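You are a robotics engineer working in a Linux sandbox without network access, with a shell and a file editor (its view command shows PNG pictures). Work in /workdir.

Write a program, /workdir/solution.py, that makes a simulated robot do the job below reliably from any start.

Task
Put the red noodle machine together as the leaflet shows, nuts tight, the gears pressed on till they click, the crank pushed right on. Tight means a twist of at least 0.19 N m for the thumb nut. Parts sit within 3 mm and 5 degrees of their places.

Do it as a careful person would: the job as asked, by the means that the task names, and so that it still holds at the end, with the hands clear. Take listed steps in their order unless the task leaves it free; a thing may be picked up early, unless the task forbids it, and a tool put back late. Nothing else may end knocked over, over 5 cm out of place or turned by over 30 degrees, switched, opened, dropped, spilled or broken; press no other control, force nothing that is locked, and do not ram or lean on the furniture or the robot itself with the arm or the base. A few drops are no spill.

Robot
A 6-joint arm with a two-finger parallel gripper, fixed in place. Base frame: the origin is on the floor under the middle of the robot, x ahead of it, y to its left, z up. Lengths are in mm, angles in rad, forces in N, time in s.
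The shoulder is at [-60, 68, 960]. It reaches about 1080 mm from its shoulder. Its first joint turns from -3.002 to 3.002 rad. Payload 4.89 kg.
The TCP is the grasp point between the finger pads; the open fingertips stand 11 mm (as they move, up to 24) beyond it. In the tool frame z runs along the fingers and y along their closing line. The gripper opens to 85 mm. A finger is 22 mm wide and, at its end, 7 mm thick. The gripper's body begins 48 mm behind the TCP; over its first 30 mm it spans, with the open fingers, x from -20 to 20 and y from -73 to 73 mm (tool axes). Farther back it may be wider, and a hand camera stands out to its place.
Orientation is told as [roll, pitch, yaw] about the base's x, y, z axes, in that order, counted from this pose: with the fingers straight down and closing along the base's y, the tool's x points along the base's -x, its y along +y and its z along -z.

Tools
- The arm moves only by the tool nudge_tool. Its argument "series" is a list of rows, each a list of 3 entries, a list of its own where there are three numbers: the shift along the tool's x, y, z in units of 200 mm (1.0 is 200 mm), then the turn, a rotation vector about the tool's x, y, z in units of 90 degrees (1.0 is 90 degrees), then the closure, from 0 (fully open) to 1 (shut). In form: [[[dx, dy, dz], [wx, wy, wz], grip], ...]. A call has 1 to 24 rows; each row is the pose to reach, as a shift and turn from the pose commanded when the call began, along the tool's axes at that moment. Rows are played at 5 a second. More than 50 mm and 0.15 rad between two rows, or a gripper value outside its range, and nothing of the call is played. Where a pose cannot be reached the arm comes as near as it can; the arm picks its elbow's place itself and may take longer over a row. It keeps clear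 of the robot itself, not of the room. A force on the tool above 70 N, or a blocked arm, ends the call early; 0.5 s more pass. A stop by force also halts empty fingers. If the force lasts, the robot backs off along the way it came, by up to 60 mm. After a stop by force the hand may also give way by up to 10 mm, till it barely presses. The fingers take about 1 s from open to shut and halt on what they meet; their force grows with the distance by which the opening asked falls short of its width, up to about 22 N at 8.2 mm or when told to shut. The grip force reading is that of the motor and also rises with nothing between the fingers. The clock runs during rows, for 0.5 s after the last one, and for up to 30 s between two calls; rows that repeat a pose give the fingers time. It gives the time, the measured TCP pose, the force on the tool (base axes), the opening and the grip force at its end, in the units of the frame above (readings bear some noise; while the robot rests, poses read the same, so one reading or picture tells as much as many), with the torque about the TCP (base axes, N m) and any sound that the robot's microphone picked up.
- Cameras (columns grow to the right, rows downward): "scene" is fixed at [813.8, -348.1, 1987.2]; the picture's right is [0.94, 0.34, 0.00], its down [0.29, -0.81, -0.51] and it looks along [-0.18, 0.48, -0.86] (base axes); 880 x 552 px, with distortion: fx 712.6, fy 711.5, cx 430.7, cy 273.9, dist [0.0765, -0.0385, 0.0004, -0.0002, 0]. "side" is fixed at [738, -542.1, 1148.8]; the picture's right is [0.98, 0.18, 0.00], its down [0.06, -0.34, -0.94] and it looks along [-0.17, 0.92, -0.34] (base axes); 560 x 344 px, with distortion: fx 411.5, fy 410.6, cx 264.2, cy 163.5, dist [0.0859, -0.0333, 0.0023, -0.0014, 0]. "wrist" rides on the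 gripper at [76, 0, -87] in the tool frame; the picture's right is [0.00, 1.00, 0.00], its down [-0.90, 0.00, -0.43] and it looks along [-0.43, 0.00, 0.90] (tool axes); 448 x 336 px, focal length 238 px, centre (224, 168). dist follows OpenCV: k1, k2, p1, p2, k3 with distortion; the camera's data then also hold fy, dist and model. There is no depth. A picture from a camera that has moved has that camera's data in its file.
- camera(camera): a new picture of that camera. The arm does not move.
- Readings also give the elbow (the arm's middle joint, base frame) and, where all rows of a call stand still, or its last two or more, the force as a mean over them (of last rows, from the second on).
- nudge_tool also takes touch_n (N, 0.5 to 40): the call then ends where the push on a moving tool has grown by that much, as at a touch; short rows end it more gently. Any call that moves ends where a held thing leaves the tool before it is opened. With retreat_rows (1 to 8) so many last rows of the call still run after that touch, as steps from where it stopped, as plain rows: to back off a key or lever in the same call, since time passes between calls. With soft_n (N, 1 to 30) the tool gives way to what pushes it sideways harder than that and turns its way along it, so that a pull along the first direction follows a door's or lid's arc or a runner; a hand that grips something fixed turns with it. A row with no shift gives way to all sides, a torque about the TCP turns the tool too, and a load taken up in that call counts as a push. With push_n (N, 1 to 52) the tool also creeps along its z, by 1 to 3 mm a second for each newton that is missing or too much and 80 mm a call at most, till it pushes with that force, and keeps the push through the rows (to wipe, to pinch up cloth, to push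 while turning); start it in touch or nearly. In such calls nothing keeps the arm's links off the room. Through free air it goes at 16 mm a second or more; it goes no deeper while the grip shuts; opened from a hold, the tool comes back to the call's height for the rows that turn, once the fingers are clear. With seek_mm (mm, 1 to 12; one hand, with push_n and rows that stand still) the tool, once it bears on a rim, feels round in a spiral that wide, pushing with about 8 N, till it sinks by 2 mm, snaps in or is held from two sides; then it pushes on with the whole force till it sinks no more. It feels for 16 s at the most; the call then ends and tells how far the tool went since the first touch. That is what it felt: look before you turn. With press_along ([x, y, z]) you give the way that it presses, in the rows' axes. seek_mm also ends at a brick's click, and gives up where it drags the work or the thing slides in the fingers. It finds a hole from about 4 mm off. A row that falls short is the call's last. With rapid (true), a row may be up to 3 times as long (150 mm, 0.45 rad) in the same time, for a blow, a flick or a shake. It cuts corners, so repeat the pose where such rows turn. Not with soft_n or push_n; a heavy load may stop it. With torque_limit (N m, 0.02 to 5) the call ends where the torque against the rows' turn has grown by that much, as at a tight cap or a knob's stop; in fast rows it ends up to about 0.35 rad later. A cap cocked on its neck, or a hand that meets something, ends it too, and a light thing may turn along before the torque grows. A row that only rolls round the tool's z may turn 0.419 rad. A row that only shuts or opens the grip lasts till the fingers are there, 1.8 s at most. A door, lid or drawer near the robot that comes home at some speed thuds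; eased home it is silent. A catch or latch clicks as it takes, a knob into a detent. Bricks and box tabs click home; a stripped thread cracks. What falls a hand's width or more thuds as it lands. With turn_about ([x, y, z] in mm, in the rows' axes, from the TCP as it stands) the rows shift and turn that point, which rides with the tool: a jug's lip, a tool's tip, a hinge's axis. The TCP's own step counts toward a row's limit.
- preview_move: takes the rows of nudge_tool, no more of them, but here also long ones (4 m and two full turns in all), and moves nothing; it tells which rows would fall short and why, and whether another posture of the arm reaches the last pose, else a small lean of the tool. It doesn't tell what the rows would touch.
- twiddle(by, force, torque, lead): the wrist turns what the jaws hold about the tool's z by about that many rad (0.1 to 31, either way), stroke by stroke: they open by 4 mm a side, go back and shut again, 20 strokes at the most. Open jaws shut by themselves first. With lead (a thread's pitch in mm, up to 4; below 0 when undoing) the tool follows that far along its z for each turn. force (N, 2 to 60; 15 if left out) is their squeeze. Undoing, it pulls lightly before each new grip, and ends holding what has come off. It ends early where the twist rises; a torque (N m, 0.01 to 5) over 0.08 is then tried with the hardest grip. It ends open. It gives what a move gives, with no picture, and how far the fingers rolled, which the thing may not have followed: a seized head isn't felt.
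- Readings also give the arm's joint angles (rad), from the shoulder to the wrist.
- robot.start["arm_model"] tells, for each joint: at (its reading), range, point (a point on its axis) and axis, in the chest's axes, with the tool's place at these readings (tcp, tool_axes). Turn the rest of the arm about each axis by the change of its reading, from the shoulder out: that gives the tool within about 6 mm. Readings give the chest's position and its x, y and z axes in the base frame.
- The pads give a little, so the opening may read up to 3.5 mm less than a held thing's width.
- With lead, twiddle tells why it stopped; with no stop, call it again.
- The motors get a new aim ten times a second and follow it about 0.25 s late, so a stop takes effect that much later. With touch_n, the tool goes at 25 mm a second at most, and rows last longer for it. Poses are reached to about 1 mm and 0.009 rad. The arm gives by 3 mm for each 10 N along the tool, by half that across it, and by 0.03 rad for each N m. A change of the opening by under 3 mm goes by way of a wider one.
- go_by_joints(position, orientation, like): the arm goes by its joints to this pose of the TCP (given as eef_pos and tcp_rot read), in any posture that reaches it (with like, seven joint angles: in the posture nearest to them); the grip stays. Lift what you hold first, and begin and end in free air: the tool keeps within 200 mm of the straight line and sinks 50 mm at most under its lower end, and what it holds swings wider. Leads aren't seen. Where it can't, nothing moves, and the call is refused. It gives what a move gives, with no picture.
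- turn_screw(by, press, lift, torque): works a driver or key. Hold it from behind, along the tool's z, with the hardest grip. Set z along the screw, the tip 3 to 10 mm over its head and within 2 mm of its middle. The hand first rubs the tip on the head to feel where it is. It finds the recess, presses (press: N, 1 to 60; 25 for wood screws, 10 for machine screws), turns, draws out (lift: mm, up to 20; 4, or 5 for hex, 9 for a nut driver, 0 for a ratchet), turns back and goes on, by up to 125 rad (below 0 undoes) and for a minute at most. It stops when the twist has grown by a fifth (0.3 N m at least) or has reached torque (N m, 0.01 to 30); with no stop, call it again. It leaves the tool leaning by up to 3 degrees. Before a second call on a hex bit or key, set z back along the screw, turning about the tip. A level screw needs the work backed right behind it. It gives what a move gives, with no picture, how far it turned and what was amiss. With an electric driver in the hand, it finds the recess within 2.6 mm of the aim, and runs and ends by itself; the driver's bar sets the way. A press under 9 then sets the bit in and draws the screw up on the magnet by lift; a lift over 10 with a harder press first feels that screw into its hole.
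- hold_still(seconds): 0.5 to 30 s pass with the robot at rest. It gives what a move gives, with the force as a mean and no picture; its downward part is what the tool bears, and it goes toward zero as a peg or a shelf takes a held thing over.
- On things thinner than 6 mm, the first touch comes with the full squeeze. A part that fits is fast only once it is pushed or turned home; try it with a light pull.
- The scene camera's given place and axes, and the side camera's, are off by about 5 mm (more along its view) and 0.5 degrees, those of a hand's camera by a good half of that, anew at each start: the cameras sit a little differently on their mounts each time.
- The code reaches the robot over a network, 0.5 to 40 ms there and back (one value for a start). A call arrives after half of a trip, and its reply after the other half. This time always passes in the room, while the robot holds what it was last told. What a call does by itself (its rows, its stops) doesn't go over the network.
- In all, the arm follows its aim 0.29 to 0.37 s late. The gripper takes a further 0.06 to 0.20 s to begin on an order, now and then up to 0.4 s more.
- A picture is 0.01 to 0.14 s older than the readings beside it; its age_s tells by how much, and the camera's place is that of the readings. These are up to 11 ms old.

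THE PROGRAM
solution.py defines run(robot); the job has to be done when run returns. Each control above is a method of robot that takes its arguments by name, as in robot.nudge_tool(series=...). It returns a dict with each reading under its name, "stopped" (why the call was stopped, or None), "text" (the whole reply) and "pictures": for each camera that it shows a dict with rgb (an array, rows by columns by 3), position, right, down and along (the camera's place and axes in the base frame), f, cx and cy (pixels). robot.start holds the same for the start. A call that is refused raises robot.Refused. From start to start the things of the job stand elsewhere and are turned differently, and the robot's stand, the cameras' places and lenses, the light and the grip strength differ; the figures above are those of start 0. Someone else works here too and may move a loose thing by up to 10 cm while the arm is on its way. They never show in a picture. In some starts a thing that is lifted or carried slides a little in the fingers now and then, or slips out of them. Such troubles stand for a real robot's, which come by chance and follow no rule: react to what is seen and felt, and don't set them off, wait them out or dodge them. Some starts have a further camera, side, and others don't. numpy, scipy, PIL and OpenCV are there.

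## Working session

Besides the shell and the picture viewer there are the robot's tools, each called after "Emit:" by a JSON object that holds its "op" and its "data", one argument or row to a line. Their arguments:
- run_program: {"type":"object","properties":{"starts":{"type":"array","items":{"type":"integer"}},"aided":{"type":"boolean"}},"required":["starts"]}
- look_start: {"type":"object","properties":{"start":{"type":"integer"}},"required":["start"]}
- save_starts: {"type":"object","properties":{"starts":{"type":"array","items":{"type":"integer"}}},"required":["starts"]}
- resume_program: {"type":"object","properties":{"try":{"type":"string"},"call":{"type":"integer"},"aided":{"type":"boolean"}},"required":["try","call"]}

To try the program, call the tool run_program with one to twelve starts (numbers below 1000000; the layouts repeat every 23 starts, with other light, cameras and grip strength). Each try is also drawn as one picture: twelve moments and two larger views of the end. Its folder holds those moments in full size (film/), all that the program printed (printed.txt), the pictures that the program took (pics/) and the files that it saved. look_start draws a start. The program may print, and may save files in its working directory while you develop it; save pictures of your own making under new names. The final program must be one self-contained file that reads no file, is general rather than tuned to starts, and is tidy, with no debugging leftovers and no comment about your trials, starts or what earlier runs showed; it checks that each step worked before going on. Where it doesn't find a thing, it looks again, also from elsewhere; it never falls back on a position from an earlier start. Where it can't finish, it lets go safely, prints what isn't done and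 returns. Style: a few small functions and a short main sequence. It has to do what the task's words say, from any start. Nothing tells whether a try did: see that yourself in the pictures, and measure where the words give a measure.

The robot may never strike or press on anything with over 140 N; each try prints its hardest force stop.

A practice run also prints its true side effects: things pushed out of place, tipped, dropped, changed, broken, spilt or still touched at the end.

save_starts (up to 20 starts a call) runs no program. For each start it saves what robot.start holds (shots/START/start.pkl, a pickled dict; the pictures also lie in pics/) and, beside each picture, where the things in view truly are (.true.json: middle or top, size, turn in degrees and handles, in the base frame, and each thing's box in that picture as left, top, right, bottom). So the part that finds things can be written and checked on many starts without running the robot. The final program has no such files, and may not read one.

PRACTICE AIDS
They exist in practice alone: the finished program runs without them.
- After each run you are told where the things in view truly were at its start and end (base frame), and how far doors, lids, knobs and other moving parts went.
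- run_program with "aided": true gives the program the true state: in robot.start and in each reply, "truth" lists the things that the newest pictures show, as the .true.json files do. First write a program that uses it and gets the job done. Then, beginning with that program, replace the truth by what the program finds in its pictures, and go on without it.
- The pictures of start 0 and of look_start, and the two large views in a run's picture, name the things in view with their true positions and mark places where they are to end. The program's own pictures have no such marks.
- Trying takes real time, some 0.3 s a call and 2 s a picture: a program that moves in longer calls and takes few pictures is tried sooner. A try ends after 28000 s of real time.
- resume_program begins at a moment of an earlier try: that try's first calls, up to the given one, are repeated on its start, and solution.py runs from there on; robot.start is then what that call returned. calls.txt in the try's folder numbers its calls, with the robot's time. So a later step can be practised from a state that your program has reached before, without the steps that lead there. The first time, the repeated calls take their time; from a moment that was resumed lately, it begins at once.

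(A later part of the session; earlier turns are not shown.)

Emit:
{"op": "run_program", "data": {
  "starts": [0,1,2,7,9,15,17,20,22],
  "aided": true
}}

```text
start 0: the program ran to its end; ended at 52 s after 41 calls; force stops 0; side effects: none; picture: runs/008_start0/film.png
truly, at the start (base frame, mm): machine frame middle [575.0, 326.0, 808.0], turned -138.0 degrees; roller wiper middle [384.0, 668.0, 762.0], turned -45.0 degrees; roller wiper middle [408.0, 692.0, 762.0], turned -45.0 degrees; drive roller middle [324.0, 602.0, 764.0], turned 45.0 degrees; smooth roller middle [249.0, 544.0, 764.0], turned 45.0 degrees; ribbed roller middle [349.0, 643.0, 764.0], turned 45.0 degrees; ribbed roller middle [282.0, 577.0, 764.0], turned 45.0 degrees; bearing bar middle [935.0, 383.0, 758.0], turned -12.0 degrees; bearing bar middle [776.0, 256.0, 762.0], turned -45.0 degrees; hopper middle [580.0, 554.0, 760.0], turned 148.0 degrees; gear guard middle [795.0, 83.0, 795.0], turned -38.0 degrees; crank middle [941.0, 234.0, 754.0], turned 45.0 degrees; gear middle [758.0, 150.0, 765.0], turned -100.0 degrees; gear middle [789.0, 182.0, 765.0], turned -99.0 degrees; gear middle [821.0, 214.0, 765.0], turned -98.0 degrees; gear middle [853.0, 246.0, 765.0], turned -97.0 degrees
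truly, at the end (base frame, mm): machine frame middle [575.0, 326.0, 808.0], turned -138.0 degrees; roller wiper middle [384.0, 668.0, 762.0], turned -45.0 degrees; roller wiper middle [408.0, 692.0, 762.0], turned -45.0 degrees; drive roller middle [324.0, 602.0, 764.0], turned 45.0 degrees; smooth roller middle [249.0, 544.0, 764.0], turned 45.0 degrees; ribbed roller middle [349.0, 643.0, 764.0], turned 45.0 degrees; ribbed roller middle [282.0, 577.0, 764.0], turned 45.0 degrees; bearing bar middle [935.0, 383.0, 758.0], turned -12.0 degrees; bearing bar middle [776.0, 256.0, 762.0], turned -45.0 degrees; hopper middle [580.0, 554.0, 760.0], turned 148.0 degrees; gear guard middle [795.0, 83.0, 795.0], turned -38.0 degrees; crank middle [941.0, 234.0, 754.0], turned 45.0 degrees; gear middle [758.0, 150.0, 765.0], turned -100.0 degrees; gear middle [789.0, 182.0, 765.0], turned -99.0 degrees; gear middle [821.0, 214.0, 765.0], turned -98.0 degrees; gear middle [853.0, 246.0, 765.0], turned -97.0 degrees

start 1: the program ran to its end; ended at 53 s after 41 calls; force stops 0; side effects: none; picture: runs/008_start1/film.png
truly, at the start (base frame, mm): machine frame middle [512.0, 354.0, 808.0], turned -44.0 degrees; roller wiper middle [420.0, 629.0, 762.0], turned -47.0 degrees; roller wiper middle [445.0, 652.0, 762.0], turned -47.0 degrees; drive roller middle [359.0, 564.0, 764.0], turned 43.0 degrees; smooth roller middle [283.0, 508.0, 764.0], turned 43.0 degrees; ribbed roller middle [385.0, 605.0, 764.0], turned 43.0 degrees; ribbed roller middle [317.0, 540.0, 764.0], turned 43.0 degrees; bearing bar middle [813.0, -21.0, 761.0], turned 40.0 degrees; bearing bar middle [1021.0, 375.0, 758.0], turned 118.0 degrees; hopper middle [485.0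, 690.0, 764.0], turned -47.0 degrees; gear guard middle [952.0, 7.0, 791.0], turned 156.0 degrees; crank middle [977.0, 199.0, 754.0], turned 45.0 degrees; gear middle [793.0, 115.0, 765.0], turned -98.0 degrees; gear middle [825.0, 147.0, 765.0], turned -98.0 degrees; gear middle [857.0, 179.0, 765.0], turned -98.0 degrees; gear middle [888.0, 210.0, 765.0], turned -98.0 degrees
truly, at the end (base frame, mm): machine frame middle [512.0, 354.0, 808.0], turned -44.0 degrees; roller wiper middle [420.0, 629.0, 762.0], turned -47.0 degrees; roller wiper middle [445.0, 652.0, 762.0], turned -47.0 degrees; drive roller middle [359.0, 564.0, 764.0], turned 43.0 degrees; smooth roller middle [283.0, 508.0, 764.0], turned 43.0 degrees; ribbed roller middle [385.0, 605.0, 764.0], turned 43.0 degrees; ribbed roller middle [317.0, 540.0, 764.0], turned 43.0 degrees; bearing bar middle [813.0, -21.0, 761.0], turned 40.0 degrees; bearing bar middle [1021.0, 375.0, 758.0], turned 118.0 degrees; hopper middle [485.0, 690.0, 764.0], turned -47.0 degrees; gear guard middle [952.0, 7.0, 791.0], turned 156.0 degrees; crank middle [977.0, 199.0, 754.0], turned 45.0 degrees; gear middle [793.0, 115.0, 765.0], turned -98.0 degrees; gear middle [825.0, 147.0, 765.0], turned -98.0 degrees; gear middle [857.0, 179.0, 765.0], turned -98.0 degrees; gear middle [888.0, 210.0, 765.0], turned -98.0 degrees

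start 2: the program ran to its end; ended at 51 s after 41 calls; force stops 0; side effects: none; picture: runs/008_start2/film.png
truly, at the start (base frame, mm): machine frame middle [652.0, -255.0, 808.0], turned -164.0 degrees; roller wiper middle [742.0, 36.0, 762.0], turned -90.0 degrees; roller wiper middle [776.0, 36.0, 762.0], turned -90.0 degrees; drive roller middle [653.0, 32.0, 764.0], turned 0.0 degrees; smooth roller middle [559.0, 43.0, 764.0], turned 0.0 degrees; ribbed roller middle [700.0, 43.0, 764.0], turned 0.0 degrees; ribbed roller middle [606.0, 43.0, 764.0], turned 0.0 degrees; bearing bar middle [745.0, -501.0, 762.0], turned 94.0 degrees; bearing bar middle [720.0, -408.0, 758.0], turned -89.0 degrees; hopper middle [976.0, 108.0, 760.0], turned -67.0 degrees; gear guard middle [706.0, -711.0, 791.0], turned 77.0 degrees; crank middle [831.0, -650.0, 754.0], turned 0.0 degrees; gear middle [642.0, -579.0, 765.0], turned -142.0 degrees; gear middle [687.0, -579.0, 765.0], turned -144.0 degrees; gear middle [732.0, -579.0, 765.0], turned -146.0 degrees; gear middle [777.0, -579.0, 765.0], turned -141.0 degrees
truly, at the end (base frame, mm): machine frame middle [652.0, -255.0, 808.0], turned -164.0 degrees; roller wiper middle [742.0, 36.0, 762.0], turned -90.0 degrees; roller wiper middle [776.0, 36.0, 762.0], turned -90.0 degrees; drive roller middle [653.0, 32.0, 764.0], turned 0.0 degrees; smooth roller middle [559.0, 43.0, 764.0], turned 0.0 degrees; ribbed roller middle [700.0, 43.0, 764.0], turned 0.0 degrees; ribbed roller middle [606.0, 43.0, 764.0], turned 0.0 degrees; bearing bar middle [745.0, -501.0, 762.0], turned 94.0 degrees; bearing bar middle [720.0, -408.0, 758.0], turned -89.0 degrees; hopper middle [976.0, 108.0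, 760.0], turned -67.0 degrees; gear guard middle [706.0, -711.0, 791.0], turned 77.0 degrees; crank middle [831.0, -650.0, 754.0], turned 0.0 degrees; gear middle [642.0, -579.0, 765.0], turned -142.0 degrees; gear middle [687.0, -579.0, 765.0], turned -144.0 degrees; gear middle [732.0, -579.0, 765.0], turned -146.0 degrees; gear middle [777.0, -579.0, 765.0], turned -141.0 degrees

start 7: the program ran to its end; ended at 52 s after 41 calls; force stops 0; side effects: none; picture: runs/008_start7/film.png
truly, at the start (base frame, mm): machine frame middle [585.0, -331.0, 808.0], turned -136.0 degrees; roller wiper middle [826.0, -79.0, 762.0], turned -137.0 degrees; roller wiper middle [849.0, -104.0, 762.0], turned -137.0 degrees; drive roller middle [760.0, -18.0, 764.0], turned -47.0 degrees; smooth roller middle [704.0, 59.0, 764.0], turned -47.0 degrees; ribbed roller middle [801.0, -44.0, 764.0], turned -47.0 degrees; ribbed roller middle [737.0, 24.0, 764.0], turned -47.0 degrees; bearing bar middle [601.0, -599.0, 758.0], turned 22.0 degrees; bearing bar middle [492.0, -722.0, 758.0], turned -41.0 degrees; hopper middle [887.0, -144.0, 764.0], turned -137.0 degrees; gear guard middle [413.0, -247.0, 791.0], turned -72.0 degrees; crank middle [411.0, -623.0, 754.0], turned -45.0 degrees; gear middle [327.0, -439.0, 765.0], turned 166.0 degrees; gear middle [359.0, -471.0, 765.0], turned 165.0 degrees; gear middle [391.0, -503.0, 765.0], turned 169.0 degrees; gear middle [422.0, -535.0, 765.0], turned -169.0 degrees
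truly, at the end (base frame, mm): machine frame middle [585.0, -331.0, 808.0], turned -136.0 degrees; roller wiper middle [826.0, -79.0, 762.0], turned -137.0 degrees; roller wiper middle [849.0, -104.0, 762.0], turned -137.0 degrees; drive roller middle [760.0, -18.0, 764.0], turned -47.0 degrees; smooth roller middle [704.0, 59.0, 764.0], turned -47.0 degrees; ribbed roller middle [801.0, -44.0, 764.0], turned -47.0 degrees; ribbed roller middle [737.0, 24.0, 764.0], turned -47.0 degrees; bearing bar middle [601.0, -599.0, 758.0], turned 22.0 degrees; bearing bar middle [492.0, -722.0, 758.0], turned -41.0 degrees; hopper middle [887.0, -144.0, 764.0], turned -137.0 degrees; gear guard middle [413.0, -247.0, 791.0], turned -72.0 degrees; crank middle [411.0, -623.0, 754.0], turned -45.0 degrees; gear middle [327.0, -439.0, 765.0], turned 166.0 degrees; gear middle [359.0, -471.0, 765.0], turned 165.0 degrees; gear middle [391.0, -503.0, 765.0], turned 169.0 degrees; gear middle [422.0, -535.0, 765.0], turned -169.0 degrees

start 9: the program ran to its end; ended at 54 s after 41 calls; force stops 0; side effects: none; picture: runs/008_start9/film.png
truly, at the start (base frame, mm): machine frame middle [711.0, -248.0, 808.0], turned -52.0 degrees; roller wiper middle [987.0, -66.0, 762.0], turned -133.0 degrees; roller wiper middle [1012.0, -89.0, 762.0], turned -133.0 degrees; drive roller middle [918.0, -9.0, 764.0], turned -43.0 degrees; smooth roller middle [857.0, 64.0, 764.0], turned -43.0 degrees; ribbed roller middle [960.0, -33.0, 764.0], turned -43.0 degrees; ribbed roller middle [892.0, 32.0, 764.0], turned -43.0 degrees; bearing bar middle [829.0, -408.0, 758.0], turned -48.0 degrees; bearing bar middle [399.0, -627.0, 758.0], turned 151.0 degrees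; hopper middle [1052.0, -127.0, 764.0], turned -133.0 degrees; gear guard middle [291.0, -538.0, 791.0], turned -158.0 degrees; crank middle [552.0, -623.0, 754.0], turned -45.0 degrees; gear middle [468.0, -440.0, 765.0], turned 173.0 degrees; gear middle [500.0, -471.0, 765.0], turned 173.0 degrees; gear middle [532.0, -503.0, 765.0], turned 173.0 degrees; gear middle [564.0, -535.0, 765.0], turned 173.0 degrees
truly, at the end (base frame, mm): machine frame middle [711.0, -248.0, 808.0], turned -52.0 degrees; roller wiper middle [987.0, -66.0, 762.0], turned -133.0 degrees; roller wiper middle [1012.0, -89.0, 762.0], turned -133.0 degrees; drive roller middle [918.0, -9.0, 764.0], turned -43.0 degrees; smooth roller middle [857.0, 64.0, 764.0], turned -43.0 degrees; ribbed roller middle [960.0, -33.0, 764.0], turned -43.0 degrees; ribbed roller middle [892.0, 32.0, 764.0], turned -43.0 degrees; bearing bar middle [829.0, -408.0, 758.0], turned -48.0 degrees; bearing bar middle [399.0, -627.0, 758.0], turned 151.0 degrees; hopper middle [1052.0, -127.0, 764.0], turned -133.0 degrees; gear guard middle [291.0, -538.0, 791.0], turned -158.0 degrees; crank middle [552.0, -623.0, 754.0], turned -45.0 degrees; gear middle [468.0, -440.0, 765.0], turned 173.0 degrees; gear middle [500.0, -471.0, 765.0], turned 173.0 degrees; gear middle [532.0, -503.0, 765.0], turned 173.0 degrees; gear middle [564.0, -535.0, 765.0], turned 173.0 degrees

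start 15: the program ran to its end; ended at 50 s after 41 calls; force stops 0; side effects: none; picture: runs/008_start15/film.png
truly, at the start (base frame, mm): machine frame middle [406.0, -587.0, 808.0], turned -6.0 degrees; roller wiper middle [647.0, -417.0, 762.0], turned -133.0 degrees; roller wiper middle [672.0, -440.0, 762.0], turned -133.0 degrees; drive roller middle [579.0, -360.0, 764.0], turned -43.0 degrees; smooth roller middle [518.0, -287.0, 764.0], turned -43.0 degrees; ribbed roller middle [621.0, -383.0, 764.0], turned -43.0 degrees; ribbed roller middle [552.0, -319.0, 764.0], turned -43.0 degrees; bearing bar middle [252.0, -781.0, 762.0], turned -135.0 degrees; bearing bar middle [243.0, -844.0, 762.0], turned -133.0 degrees; hopper middle [713.0, -478.0, 764.0], turned -133.0 degrees; gear guard middle [89.0, -884.0, 795.0], turned -135.0 degrees; crank middle [198.0, -977.0, 754.0], turned -45.0 degrees; gear middle [115.0, -793.0, 765.0], turned 173.0 degrees; gear middle [147.0, -825.0, 765.0], turned 173.0 degrees; gear middle [178.0, -857.0, 765.0], turned 173.0 degrees; gear middle [210.0, -889.0, 765.0], turned 173.0 degrees
truly, at the end (base frame, mm): machine frame middle [406.0, -587.0, 808.0], turned -6.0 degrees; roller wiper middle [647.0, -417.0, 762.0], turned -133.0 degrees; roller wiper middle [672.0, -440.0, 762.0], turned -133.0 degrees; drive roller middle [579.0, -360.0, 764.0], turned -43.0 degrees; smooth roller middle [518.0, -287.0, 764.0], turned -43.0 degrees; ribbed roller middle [621.0, -383.0, 764.0], turned -43.0 degrees; ribbed roller middle [552.0, -319.0, 764.0], turned -43.0 degrees; bearing bar middle [252.0, -781.0, 762.0], turned -135.0 degrees; bearing bar middle [243.0, -844.0, 762.0],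 turned -133.0 degrees; hopper middle [713.0, -478.0, 764.0], turned -133.0 degrees; gear guard middle [89.0, -884.0, 795.0], turned -135.0 degrees; crank middle [198.0, -977.0, 754.0], turned -45.0 degrees; gear middle [115.0, -793.0, 765.0], turned 173.0 degrees; gear middle [147.0, -825.0, 765.0], turned 173.0 degrees; gear middle [178.0, -857.0, 765.0], turned 173.0 degrees; gear middle [210.0, -889.0, 765.0], turned 173.0 degrees

start 17: the program ran to its end; ended at 50 s after 41 calls; force stops 0; side effects: none; picture: runs/008_start17/film.png
truly, at the start (base frame, mm): machine frame middle [748.0, -267.0, 808.0], turned -110.0 degrees; roller wiper middle [804.0, 58.0, 762.0], turned -92.0 degrees; roller wiper middle [838.0, 56.0, 762.0], turned -92.0 degrees; drive roller middle [715.0, 56.0, 764.0], turned -2.0 degrees; smooth roller middle [621.0, 71.0, 764.0], turned -2.0 degrees; ribbed roller middle [762.0, 66.0, 764.0], turned -2.0 degrees; ribbed roller middle [668.0, 69.0, 764.0], turned -2.0 degrees; bearing bar middle [794.0, -413.0, 747.0], turned 86.0 degrees; bearing bar middle [578.0, -461.0, 758.0], turned -10.0 degrees; hopper middle [886.0, -2.0, 764.0], turned 89.0 degrees; gear guard middle [738.0, -663.0, 795.0], turned -90.0 degrees; crank middle [881.0, -650.0, 754.0], turned 0.0 degrees; gear middle [692.0, -580.0, 765.0], turned -145.0 degrees; gear middle [737.0, -580.0, 765.0], turned -136.0 degrees; gear middle [782.0, -580.0, 765.0], turned -135.0 degrees; gear middle [827.0, -580.0, 765.0], turned -134.0 degrees
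truly, at the end (base frame, mm): machine frame middle [748.0, -267.0, 808.0], turned -110.0 degrees; roller wiper middle [804.0, 58.0, 762.0], turned -92.0 degrees; roller wiper middle [838.0, 56.0, 762.0], turned -92.0 degrees; drive roller middle [715.0, 56.0, 764.0], turned -2.0 degrees; smooth roller middle [621.0, 71.0, 764.0], turned -2.0 degrees; ribbed roller middle [762.0, 66.0, 764.0], turned -2.0 degrees; ribbed roller middle [668.0, 69.0, 764.0], turned -2.0 degrees; bearing bar middle [794.0, -413.0, 747.0], turned 86.0 degrees; bearing bar middle [578.0, -461.0, 758.0], turned -10.0 degrees; hopper middle [886.0, -2.0, 764.0], turned 89.0 degrees; gear guard middle [738.0, -663.0, 795.0], turned -90.0 degrees; crank middle [881.0, -650.0, 754.0], turned 0.0 degrees; gear middle [692.0, -580.0, 765.0], turned -145.0 degrees; gear middle [737.0, -580.0, 765.0], turned -136.0 degrees; gear middle [782.0, -580.0, 765.0], turned -135.0 degrees; gear middle [827.0, -580.0, 765.0], turned -134.0 degrees
skip -0.2

start 20: the program ran to its end; ended at 54 s after 41 calls; force stops 0; side effects: none; picture: runs/008_start20/film.png
truly, at the start (base frame, mm): machine frame middle [764.0, -64.0, 808.0], turned -4.0 degrees; roller wiper middle [752.0, 202.0, 762.0], turned -87.0 degrees; roller wiper middle [786.0, 203.0, 762.0], turned -87.0 degrees; drive roller middle [663.0, 192.0, 764.0], turned 3.0 degrees; smooth roller middle [569.0, 198.0, 764.0], turned 3.0 degrees; ribbed roller middle [709.0, 206.0, 764.0], turned 3.0 degrees; ribbed roller middle [616.0, 200.0, 764.0], turned 3.0 degrees; bearing bar middle [599.0, -105.0, 758.0], turned -5.0 degrees; bearing bar middle [796.0, -267.0, 760.0], turned -147.0 degrees; hopper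 middle [1023.0, 170.0, 760.0], turned -103.0 degrees; gear guard middle [688.0, -512.0, 795.0], turned -90.0 degrees; crank middle [831.0, -500.0, 754.0], turned 0.0 degrees; gear middle [642.0, -429.0, 765.0], turned -148.0 degrees; gear middle [687.0, -429.0, 765.0], turned -151.0 degrees; gear middle [732.0, -429.0, 765.0], turned -151.0 degrees; gear middle [777.0, -429.0, 765.0], turned -152.0 degrees
truly, at the end (base frame, mm): machine frame middle [764.0, -64.0, 808.0], turned -4.0 degrees; roller wiper middle [752.0, 202.0, 762.0], turned -87.0 degrees; roller wiper middle [786.0, 203.0, 762.0], turned -87.0 degrees; drive roller middle [663.0, 192.0, 764.0], turned 3.0 degrees; smooth roller middle [569.0, 198.0, 764.0], turned 3.0 degrees; ribbed roller middle [709.0, 206.0, 764.0], turned 3.0 degrees; ribbed roller middle [616.0, 200.0, 764.0], turned 3.0 degrees; bearing bar middle [599.0, -105.0, 758.0], turned -5.0 degrees; bearing bar middle [796.0, -267.0, 760.0], turned -147.0 degrees; hopper middle [1023.0, 170.0, 760.0], turned -103.0 degrees; gear guard middle [688.0, -512.0, 795.0], turned -90.0 degrees; crank middle [831.0, -500.0, 754.0], turned 0.0 degrees; gear middle [642.0, -429.0, 765.0], turned -148.0 degrees; gear middle [687.0, -429.0, 765.0], turned -151.0 degrees; gear middle [732.0, -429.0, 765.0], turned -151.0 degrees; gear middle [777.0, -429.0, 765.0], turned -152.0 degrees

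start 22: the program ran to its end; ended at 53 s after 42 calls; force stops 0; side effects: none; picture: runs/008_start22/film.png
truly, at the start (base frame, mm): machine frame middle [463.0, 348.0, 808.0], turned -129.0 degrees; roller wiper middle [373.0, 600.0, 762.0], turned -45.0 degrees; roller wiper middle [397.0, 623.0, 762.0], turned -45.0 degrees; drive roller middle [312.0, 533.0, 764.0], turned 45.0 degrees; smooth roller middle [238.0, 475.0, 764.0], turned 45.0 degrees; ribbed roller middle [338.0, 574.0, 764.0], turned 45.0 degrees; ribbed roller middle [271.0, 508.0, 764.0], turned 45.0 degrees; bearing bar middle [764.0, 350.0, 761.0], turned 47.0 degrees; bearing bar middle [891.0, 1.0, 758.0], turned 126.0 degrees; hopper middle [529.0, 811.0, 760.0], turned -65.0 degrees; gear guard middle [998.0, 354.0, 791.0], turned 65.0 degrees; crank middle [906.0, 199.0, 754.0], turned 45.0 degrees; gear middle [722.0, 115.0, 765.0], turned -98.0 degrees; gear middle [754.0, 147.0, 765.0], turned -98.0 degrees; gear middle [786.0, 179.0, 765.0], turned -98.0 degrees; gear middle [818.0, 210.0, 765.0], turned -98.0 degrees
truly, at the end (base frame, mm): machine frame middle [463.0, 348.0, 808.0], turned -129.0 degrees; roller wiper middle [373.0, 600.0, 762.0], turned -45.0 degrees; roller wiper middle [397.0, 623.0, 762.0], turned -45.0 degrees; drive roller middle [312.0, 533.0, 764.0], turned 45.0 degrees; smooth roller middle [238.0, 475.0, 764.0], turned 45.0 degrees; ribbed roller middle [338.0, 574.0, 764.0], turned 45.0 degrees; ribbed roller middle [271.0, 508.0, 764.0], turned 45.0 degrees; bearing bar middle [764.0, 350.0, 761.0], turned 47.0 degrees; bearing bar middle [891.0, 1.0, 758.0], turned 126.0 degrees; hopper middle [529.0,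 811.0, 760.0], turned -65.0 degrees; gear guard middle [998.0, 354.0, 791.0], turned 65.0 degrees; crank middle [906.0, 199.0, 754.0], turned 45.0 degrees; gear middle [722.0, 115.0, 765.0], turned -98.0 degrees; gear middle [754.0, 147.0, 765.0], turned -98.0 degrees; gear middle [786.0, 179.0, 765.0], turned -98.0 degrees; gear middle [818.0, 210.0, 765.0], turned -98.0 degrees
```

```bash
cd /workdir && ls && cat build.py && cat src/a_geom.py
```

```text
ba.py
build.py
core.py
dev
explore.py
frame19.pkl
geo.py
lib0.py
models.py
mont.py
pics
rect.py
runs
shots
solution.py
src
start0
t1.py
t2.py
t3.py
t4.py
v
vis.py
import sys,glob
s=''.join(open(f).read() for f in sorted(glob.glob('src/*.py')))
open('core.py','w').write(s)
for f in sys.argv[1:]: s+='\n\n'+open(f).read()
open('solution.py','w').write(s)
"""Puts the noodle machine together, step by step as its leaflet shows.

Every part has a small solid model. The hand camera finds a part by matching the model's edges, measures it
again in the fingers, and the arm then feels it into its place. Poses are 4x4 matrices; mm, rad, N.
"""
import itertools

import cv2
import numpy as np
from scipy.optimize import least_squares
from scipy.spatial.transform import Rotation

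inv, norm, rad = np.linalg.inv, np.linalg.norm, np.radians
UP = np.array([0., 0., 1.])


class Trouble(Exception):
    """A step that could not be done."""


# ---------------------------------------------------------------- poses and solids

def pose(x=0., y=0., z=0., rx=0., ry=0., rz=0.):
    """A shift and a rotation vector as a matrix."""
    T = np.eye(4)
    T[:3, :3], T[:3, 3] = cv2.Rodrigues(np.array([rx, ry, rz], float))[0], (x, y, z)
    return T


def turn_of(T):
    return Rotation.from_matrix(T[:3, :3]).as_rotvec()


def yaw_of(T):
    return np.arctan2(T[1, 0], T[0, 0])


def moved(T, points):
    return np.asarray(points, float) @ T[:3, :3].T + T[:3, 3]


def shifted(T, by):
    return pose(*by) @ T


def placed(T, at):
    """The orientation of T at another point."""
    return shifted(T, at - T[:3, 3])


def unit(v):
    return v / np.maximum(norm(v, axis=-1, keepdims=True), 1e-9)


def wrap(angle):
    return (angle + np.pi) % (2 * np.pi) - np.pi


def prism(axis, outline, start, end):
    return np.array([np.insert(np.array(outline, float), axis, c, axis=1) for c in (start, end)])


def box(x0, x1, y0, y1, z0, z1):
    return prism(2, [(x0, y0), (x1, y0), (x1, y1), (x0, y1)], z0, z1)


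def rod(axis, radius, start, end, centre=(0, 0)):
    a = np.arange(20) * np.pi / 10
    return prism(axis, np.c_[np.cos(a), np.sin(a)] * radius + centre, start, end)


def faces(solid):
    """Outward normals and offsets of a prism's sides and of its two ends."""
    a, b = solid
    cap = np.cross(a[1] - a[0], a[2] - a[1])
    normals = unit(np.vstack([np.cross(np.roll(a, -1, 0) - a, b - a), cap, cap]))
    on = np.vstack([a, a[0], b[0]])
    normals *= np.sign(np.sum(normals * (on - solid.mean((0, 1))), 1))[:, None]
    return normals, np.sum(normals * on, 1)


def edge_samples(solid, gap, hole):
    """Rows of (point, direction, normal, other normal) along a prism's edges; a hole has only its two rims."""
    normals, n = faces(solid)[0], solid.shape[1]
    for i in range(n):
        j = (i + 1) % n
        lines = [(solid[0, i], solid[0, j], n), (solid[1, i], solid[1, j], n + 1), (solid[0, i], solid[1, i], (i - 1) % n)]
        for a, b, other in lines[:2 if hole else 3]:
            count = int(norm(b - a) / gap + .6) or int(n > 8 and i % 2 == 0)
            for t in (np.arange(count) + .5) / max(count, 1):
                yield a + t * (b - a), unit(b - a), normals[other if hole else i], normals[other]


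class Shape:
    """A union of convex prisms, with points along the edges that a camera can see."""

    def __init__(self, solids, holes=(), colour=None, gap=2.):
        self.colour = colour
        self.planes = [faces(s) for s in solids]
        self.corners = np.vstack([s.reshape(-1, 3) for s in solids])
        self.centre = (self.corners.min(0) + self.corners.max(0)) / 2
        self.radius = norm(self.corners - self.centre, axis=1).max()
        rows = [r for s in solids for r in edge_samples(s, gap, False)]
        rims = [r for s in holes for r in edge_samples(s, gap, True)]
        p, t, n1, n2 = np.array(rows + rims).transpose(1, 0, 2)
        rim, sharp = np.arange(len(p)) >= len(rows), np.sum(n1 * n2, 1) < .85
        filled = sum(1 * (self.distance(p + .05 * (a * n1 + b * n2)) < 0) for a, b in ((1, 1), (1, -1), (-1, 1)))
        real = rim | np.where(sharp, filled % 2 == 0, self.distance(p + .05 * n1) > 0)
        self.points, self.along, self.n1, self.n2, self.sharp = (v[real] for v in (p, t, n1, n2, sharp | rim))

    def distance(self, points):
        """About how far each point is outside the shape; negative inside."""
        return np.min([(points @ n.T - d).max(1) for n, d in self.planes], 0)

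    def hides(self, eye, points):
        hidden = np.zeros(len(points), bool)
        for n, d in self.planes:
            slope = (eye - points) @ n.T
            t = (d - .15 - points @ n.T) / np.where(abs(slope) < 1e-9, 1e-9, slope)
            hidden |= np.where(slope < 0, t, 0).max(1) < np.where(slope >= 0, t, 1).min(1)
        return hidden

    def visible(self, eye):
        a, b = (np.sum((eye - self.points) * n, 1) > 0 for n in (self.n1, self.n2))
        i = np.flatnonzero((a ^ b) | (self.sharp & a & b))
        return i[~self.hides(eye, self.points[i])]


class Thing:
    """A shape at a pose in the base frame."""

    def __init__(self, shape, T, support=0.):
        self.shape, self.T, self.support = shape, T, support

    @property
    def centre(self):
        return moved(self.T, self.shape.centre)
```

```bash
cd /workdir && cat src/b_parts.py && cat src/d_arm.py && cat dev/survey.py
```

```text
# ---------------------------------------------------------------- the kit

BOTH = (1, -1)
SLOTS = (-47, -17, 17, 47)          # along the frame's y: drive, smooth, ribbed, ribbed
AXLE_Z, WALL_TOP, BAR_TOP = 94, 114, 124


def frame_shape():
    """The origin lies on the table midway between the walls; x points to the crank's side."""
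    solids = [box(-121, 89, -89, 89, 0, 12.5)]
    cuts = [-84] + [y + m * 5.55 for y in SLOTS for m in (-1, 1)] + [84]
    for m in BOTH:
        solids += [box(m * 60, m * 74, -84, 84, 12.5, 89), rod(2, 2.4, 12.5, 29, (-110, m * 45))]
        for a, b in zip(cuts[::2], cuts[1::2]):
            top = [(b - 1.8 * (b < 84) - .01, WALL_TOP), (a + 1.8 * (a > -84) + .01, WALL_TOP)]
            solids.append(prism(0, [(a, 89), (b, 89), (b, 111), *top, (a, 111)], m * 60, m * 74))
        for n in BOTH:
            solids.append(rod(2, 2.9, WALL_TOP, 136.2, (m * 67, n * 72)))
            solids += [box(m * 54.2, m * 60, n * 47 + k * 2.5, n * 47 + k * 7.3, 42, 67.8) for k in BOTH]
    return Shape(solids, colour='red', gap=3)


def roller_shape(end, colour=None):
    return Shape([rod(0, 14.1, -58.4, 58.4), rod(0, 5, -76, -58.4), rod(0, 4, -90.3, -76), rod(0, 5, 58.4, end)],
                 colour=colour)


def hopper_shape():
    solids = []
    for m in BOTH:
        solids += [prism(0, [(-13.9, 0), (13.9, 0), (23.8, 40), (-23.8, 40)], m * 55.2, m * 58),
                   prism(0, [(m * 13.9, 0), (m * 23.8, 40), (m * 21.1, 40), (m * 11.2, 0)], -55.2, 55.2),
                   box(m * 58, m * 76.5, -9, 9, 9, 13)]
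    return Shape(solids, [rod(2, 3.8, 9, 13, (m * 67, 0)) for m in BOTH])


FRAME = frame_shape()
WIPER = Shape([box(-59, 59, -2, 2, -30, 0)])
DRIVE, SMOOTH, RIBBED = roller_shape(100.3), roller_shape(77.3), roller_shape(77.3, 'brass')
BAR = Shape([box(-84, 84, -7, 7, -10, 0)] + [box(x - 4.8, x + 4.8, -6.9, 6.9, -23, -10) for x in SLOTS]
            + [rod(2, 2.6, 0, 10.7, (m * 32, 0)) for m in BOTH], [rod(2, 3.4, -10, 0, (m * 72, 0)) for m in BOTH])
NUT = Shape([rod(2, 13, 0, 10)], [rod(2, 3, 0, 10)], 'brass')
GEAR = Shape([rod(0, 14.8, 0, 8.3), rod(0, 9, 8.3, 20.2)], [rod(0, 4.2, 0, 20.2)], 'black')
GUARD = Shape([box(-63.8, 63.8, 3, 17.1, 0, 10), box(-63.8, 63.8, -.8, 3, 0, 103), box(-63.8, 63.8, -17.5, -.8, 100, 103)],
              [rod(2, 3.5, 0, 10, (m * 45, 8.3)) for m in BOTH], 'brass')
HOPPER = hopper_shape()
CRANK = Shape([rod(0, 10, 0, 20), box(20, 24.4, -9.3, 65.5, -7.3, 7.3), rod(0, 9.9, 25.4, 69, (58, 0))], [rod(0, 5.25, 0, 20)])
TRAY = Shape([box(-169, 169, m * 120, m * 124, 0, 14) for m in BOTH] + [box(m * 165, m * 169, -120, 120, 0, 14) for m in BOTH],
             gap=6)
LEAFLET = Shape([prism(0, [(0, 0), (148, 257), (150, 256), (2, 0)], -210, 210)], gap=8)


# ---------------------------------------------------------------- the arm

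DOWN = pose(ry=np.pi)                # the tool at zero roll, pitch and yaw
CAMERA = pose(76.3, 0, -86.7) @ pose(ry=-.4457) @ pose(rz=np.pi / 2)


def lean_and_yaw(T):
    """Splits a tool's orientation into a lean from the vertical and a turn about the vertical."""
    axis = np.cross(-UP, T[:3, 2])
    lean = unit(axis) * np.arctan2(norm(axis), -T[2, 2])
    return lean, yaw_of(pose(0, 0, 0, *-lean) @ T @ DOWN)


def tool_at(point, yaw, lean=(0, 0, 0)):
    return pose(*point, *lean) @ pose(rz=yaw) @ DOWN


class Arm:
    """Moves the tool and keeps the latest readings."""
    JOINTS = [0, 1, 3, 4, 5, 6]

    def __init__(self, robot):
        self.robot, self.closure = robot, 0.
        self.note(robot.start)
        model, chest = robot.start['arm_model'], np.array(robot.start['chest position'])
        self.home, self.limits, self.pivots, self.axes = (
            np.array(model[k])[self.JOINTS] for k in ('at', 'range', 'point', 'axis'))
        self.pivots = self.pivots + chest
        self.home_tool = pose(*(model['tcp'] + chest))
        self.home_tool[:3, :3] = np.transpose(model['tool_axes'])

    def note(self, reply):
        self.reply, self.width = reply, reply['width']
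        self.T = pose(*reply['eef_pos'], *Rotation.from_euler('xyz', reply['tcp_rot']).as_rotvec()) @ DOWN
        self.joints = np.array(reply['joint angles'])[self.JOINTS]
        return reply

    def joints_for(self, T):
        """Joint angles that reach T with the elbow up and some travel to spare, or None."""
        out = T[:2, 3] - self.pivots[0, :2]
        swing = np.arctan2(out[1], out[0]) - np.arcsin(min(1, 134 / norm(out)))
        q = np.array([swing, .5, 1.4, 1.9, np.pi / 2, wrap(swing - lean_and_yaw(T)[1])])
        for _ in range(25):
            link, pivots, axes = np.eye(4), [], []
            for pivot, axis, angle in zip(self.pivots, self.axes, q - self.home):
                pivots.append(moved(link, pivot))
                axes.append(link[:3, :3] @ axis)
                link = link @ pose(*pivot, *axis * angle) @ pose(*-pivot)
            tool = link @ self.home_tool
            error = np.r_[(T - tool)[:3, 3] / 300, turn_of(T @ inv(tool))]
            if abs(error).max() < 1e-3:
                q[5] = wrap(q[5])
                inside = np.all(abs(q - self.limits.mean(1)) < np.diff(self.limits)[:, 0] / 2 - .06)
                return q if inside and q[2] > .25 and .35 < q[4] < 2.8 else None
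            J = np.vstack([np.cross(axes, tool[:3, 3] - pivots).T / 300, np.transpose(axes)])
            step = np.linalg.solve(J.T @ J + 1e-4 * np.eye(6), J.T @ error)
            q += step * min(1, .4 / abs(step).max())
        return None

    def reaches(self, *poses):
        return all(self.joints_for(T) is not None for T in poses)

    def play(self, path, **options):
        """Runs through the poses; returns why it stopped early, or None."""
        origin = self.T
        for k in range(0, len(path), 24):
            steps = [inv(origin) @ T for T in path[k:k + 24]]
            rows = [[(S[:3, 3] / 200).tolist(), (turn_of(S) / (np.pi / 2)).tolist(), self.closure] for S in steps]
            if self.note(self.robot.nudge_tool(series=rows, **options))['stopped']:
                return self.reply['stopped']
            origin = path[k:k + 24][-1]
        return None

    def line(self, T, step=40., **options):
        """Goes straight to T; the wrist turns the way round that its range allows."""
        (lean0, yaw0), (lean1, yaw1) = lean_and_yaw(self.T), lean_and_yaw(T)
        start, shift, turn = self.T[:3, 3], (T - self.T)[:3, 3], wrap(yaw1 - yaw0)
        q = self.joints_for(T) if abs(turn) > .2 or norm(shift) > 60 else None
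        if q is not None:
            about = (q[0] - q[5]) - (self.joints[0] - self.joints[5])
            turn = about + wrap(turn - about)
        count = int(max(norm(shift) / step, (abs(turn) + norm(lean1 - lean0)) / .13, abs(turn) / .13 + 0)) + 1
        return self.play([tool_at(start + shift * t, yaw0 + turn * t, lean0 + (lean1 - lean0) * t)
                          for t in np.arange(1, count + 1) / count], **options)

    def open_to(self, width):
        self.closure = float(np.clip(1 - width / 85, 0, 1))
        self.play([self.T])

    def picture(self):
        return self.robot.camera(camera='wrist')['pictures']['wrist']


import pickle
def trays(pic):
    xs,ys=np.meshgrid(np.arange(0,1300,5.),np.arange(-1200,1200,5.))
    C=np.array([pic[k] for k in('right','down','along')])
    Y=(np.c_[xs.ravel(),ys.ravel(),np.full(xs.size,748.)]-pic['position'])@C.T; ok=(np.abs(Y[:,:2])<0.9*Y[:,2:]).all(1)
    uv=cv2.projectPoints(Y,np.zeros(3),np.zeros(3),np.array([[pic['f'],0,pic['cx']],[0,pic['fy'],pic['cy']],[0,0,1.]]),pic['dist'])[0].reshape(-1,2); uv[~ok]=-9
    r,g,b=cv2.remap(pic['rgb'],uv.reshape(*xs.shape,2).astype('f4'),None,cv2.INTER_LINEAR).astype(float).transpose(2,0,1)+4
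    blue=cv2.morphologyEx(((b>1.7*r)&(b>1.2*g)).astype('u1'),cv2.MORPH_OPEN,np.ones((2,2)))
    out=[]
    for c in cv2.findContours(cv2.morphologyEx(blue,cv2.MORPH_CLOSE,np.ones((9,9))),cv2.RETR_EXTERNAL,cv2.CHAIN_APPROX_SIMPLE)[0]:
        (x,y),(w,h),a=cv2.minAreaRect(c); A=cv2.contourArea(cv2.convexHull(c))
        out.append((A*(A/max(w*h,1))**3,x*5,y*5-1200))
    return np.array(sorted(out)[-2:])[:,1:]
def run(robot):
    arm=Arm(robot); log=[]
    t=trays(robot.start['pictures']['scene']); t=t[np.argsort(t[:,1])]; mid=t.mean(0); a=unit(t[1]-t[0]); b=np.array([a[1],-a[0]])
    for depth,m in((-90,-1),(150,1)):
        for s in (np.linspace(-460,560,7) if m<0 else np.linspace(-620,340,7)):
            p=mid+b*depth+a*m*s; yaw=np.arctan2(m*a[1],m*a[0])
            T=tool_at([*p,1040],yaw,np.r_[b*m*.15,0]*-1)
            while not arm.reaches(T):
                T=shifted(T,np.r_[-unit(T[:2,3])*15,0])@pose(rz=0.01)
            if arm.T[2,3]<1030: arm.line(shifted(arm.T,UP*(1040-arm.T[2,3])))
            st=arm.line(T)
            if st: print(st)
            log.append(dict(name=f'{depth} {s:.0f}',pic=arm.picture(),T=arm.T))
    f=[t for t in robot.start['truth'] if t['name']=='machine frame'][0]; c=np.array(f['centre'])+[0,0,15]
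    out=np.arctan2(c[1],c[0])
    for yaw,pitch,d in((.3,-.45,270),(1.2,.3,290),(2.6,0,250),(-.2,.3,330),(-1.3,0,240),(-2.6,0,300)):
        T=pose(rz=out+yaw)@pose(ry=pitch)@DOWN; C=T@CAMERA; T=placed(T,c-C[:3,2]*d+C[:3,1]*d*.12-C[:3,3])
        if not arm.reaches(T): print('skip',yaw); continue
        st=arm.line(T)
        if st: print(st)
        log.append(dict(name=f'cal{yaw}',pic=arm.picture(),T=arm.T))
    pickle.dump(log,open('log.pkl','wb'))
```

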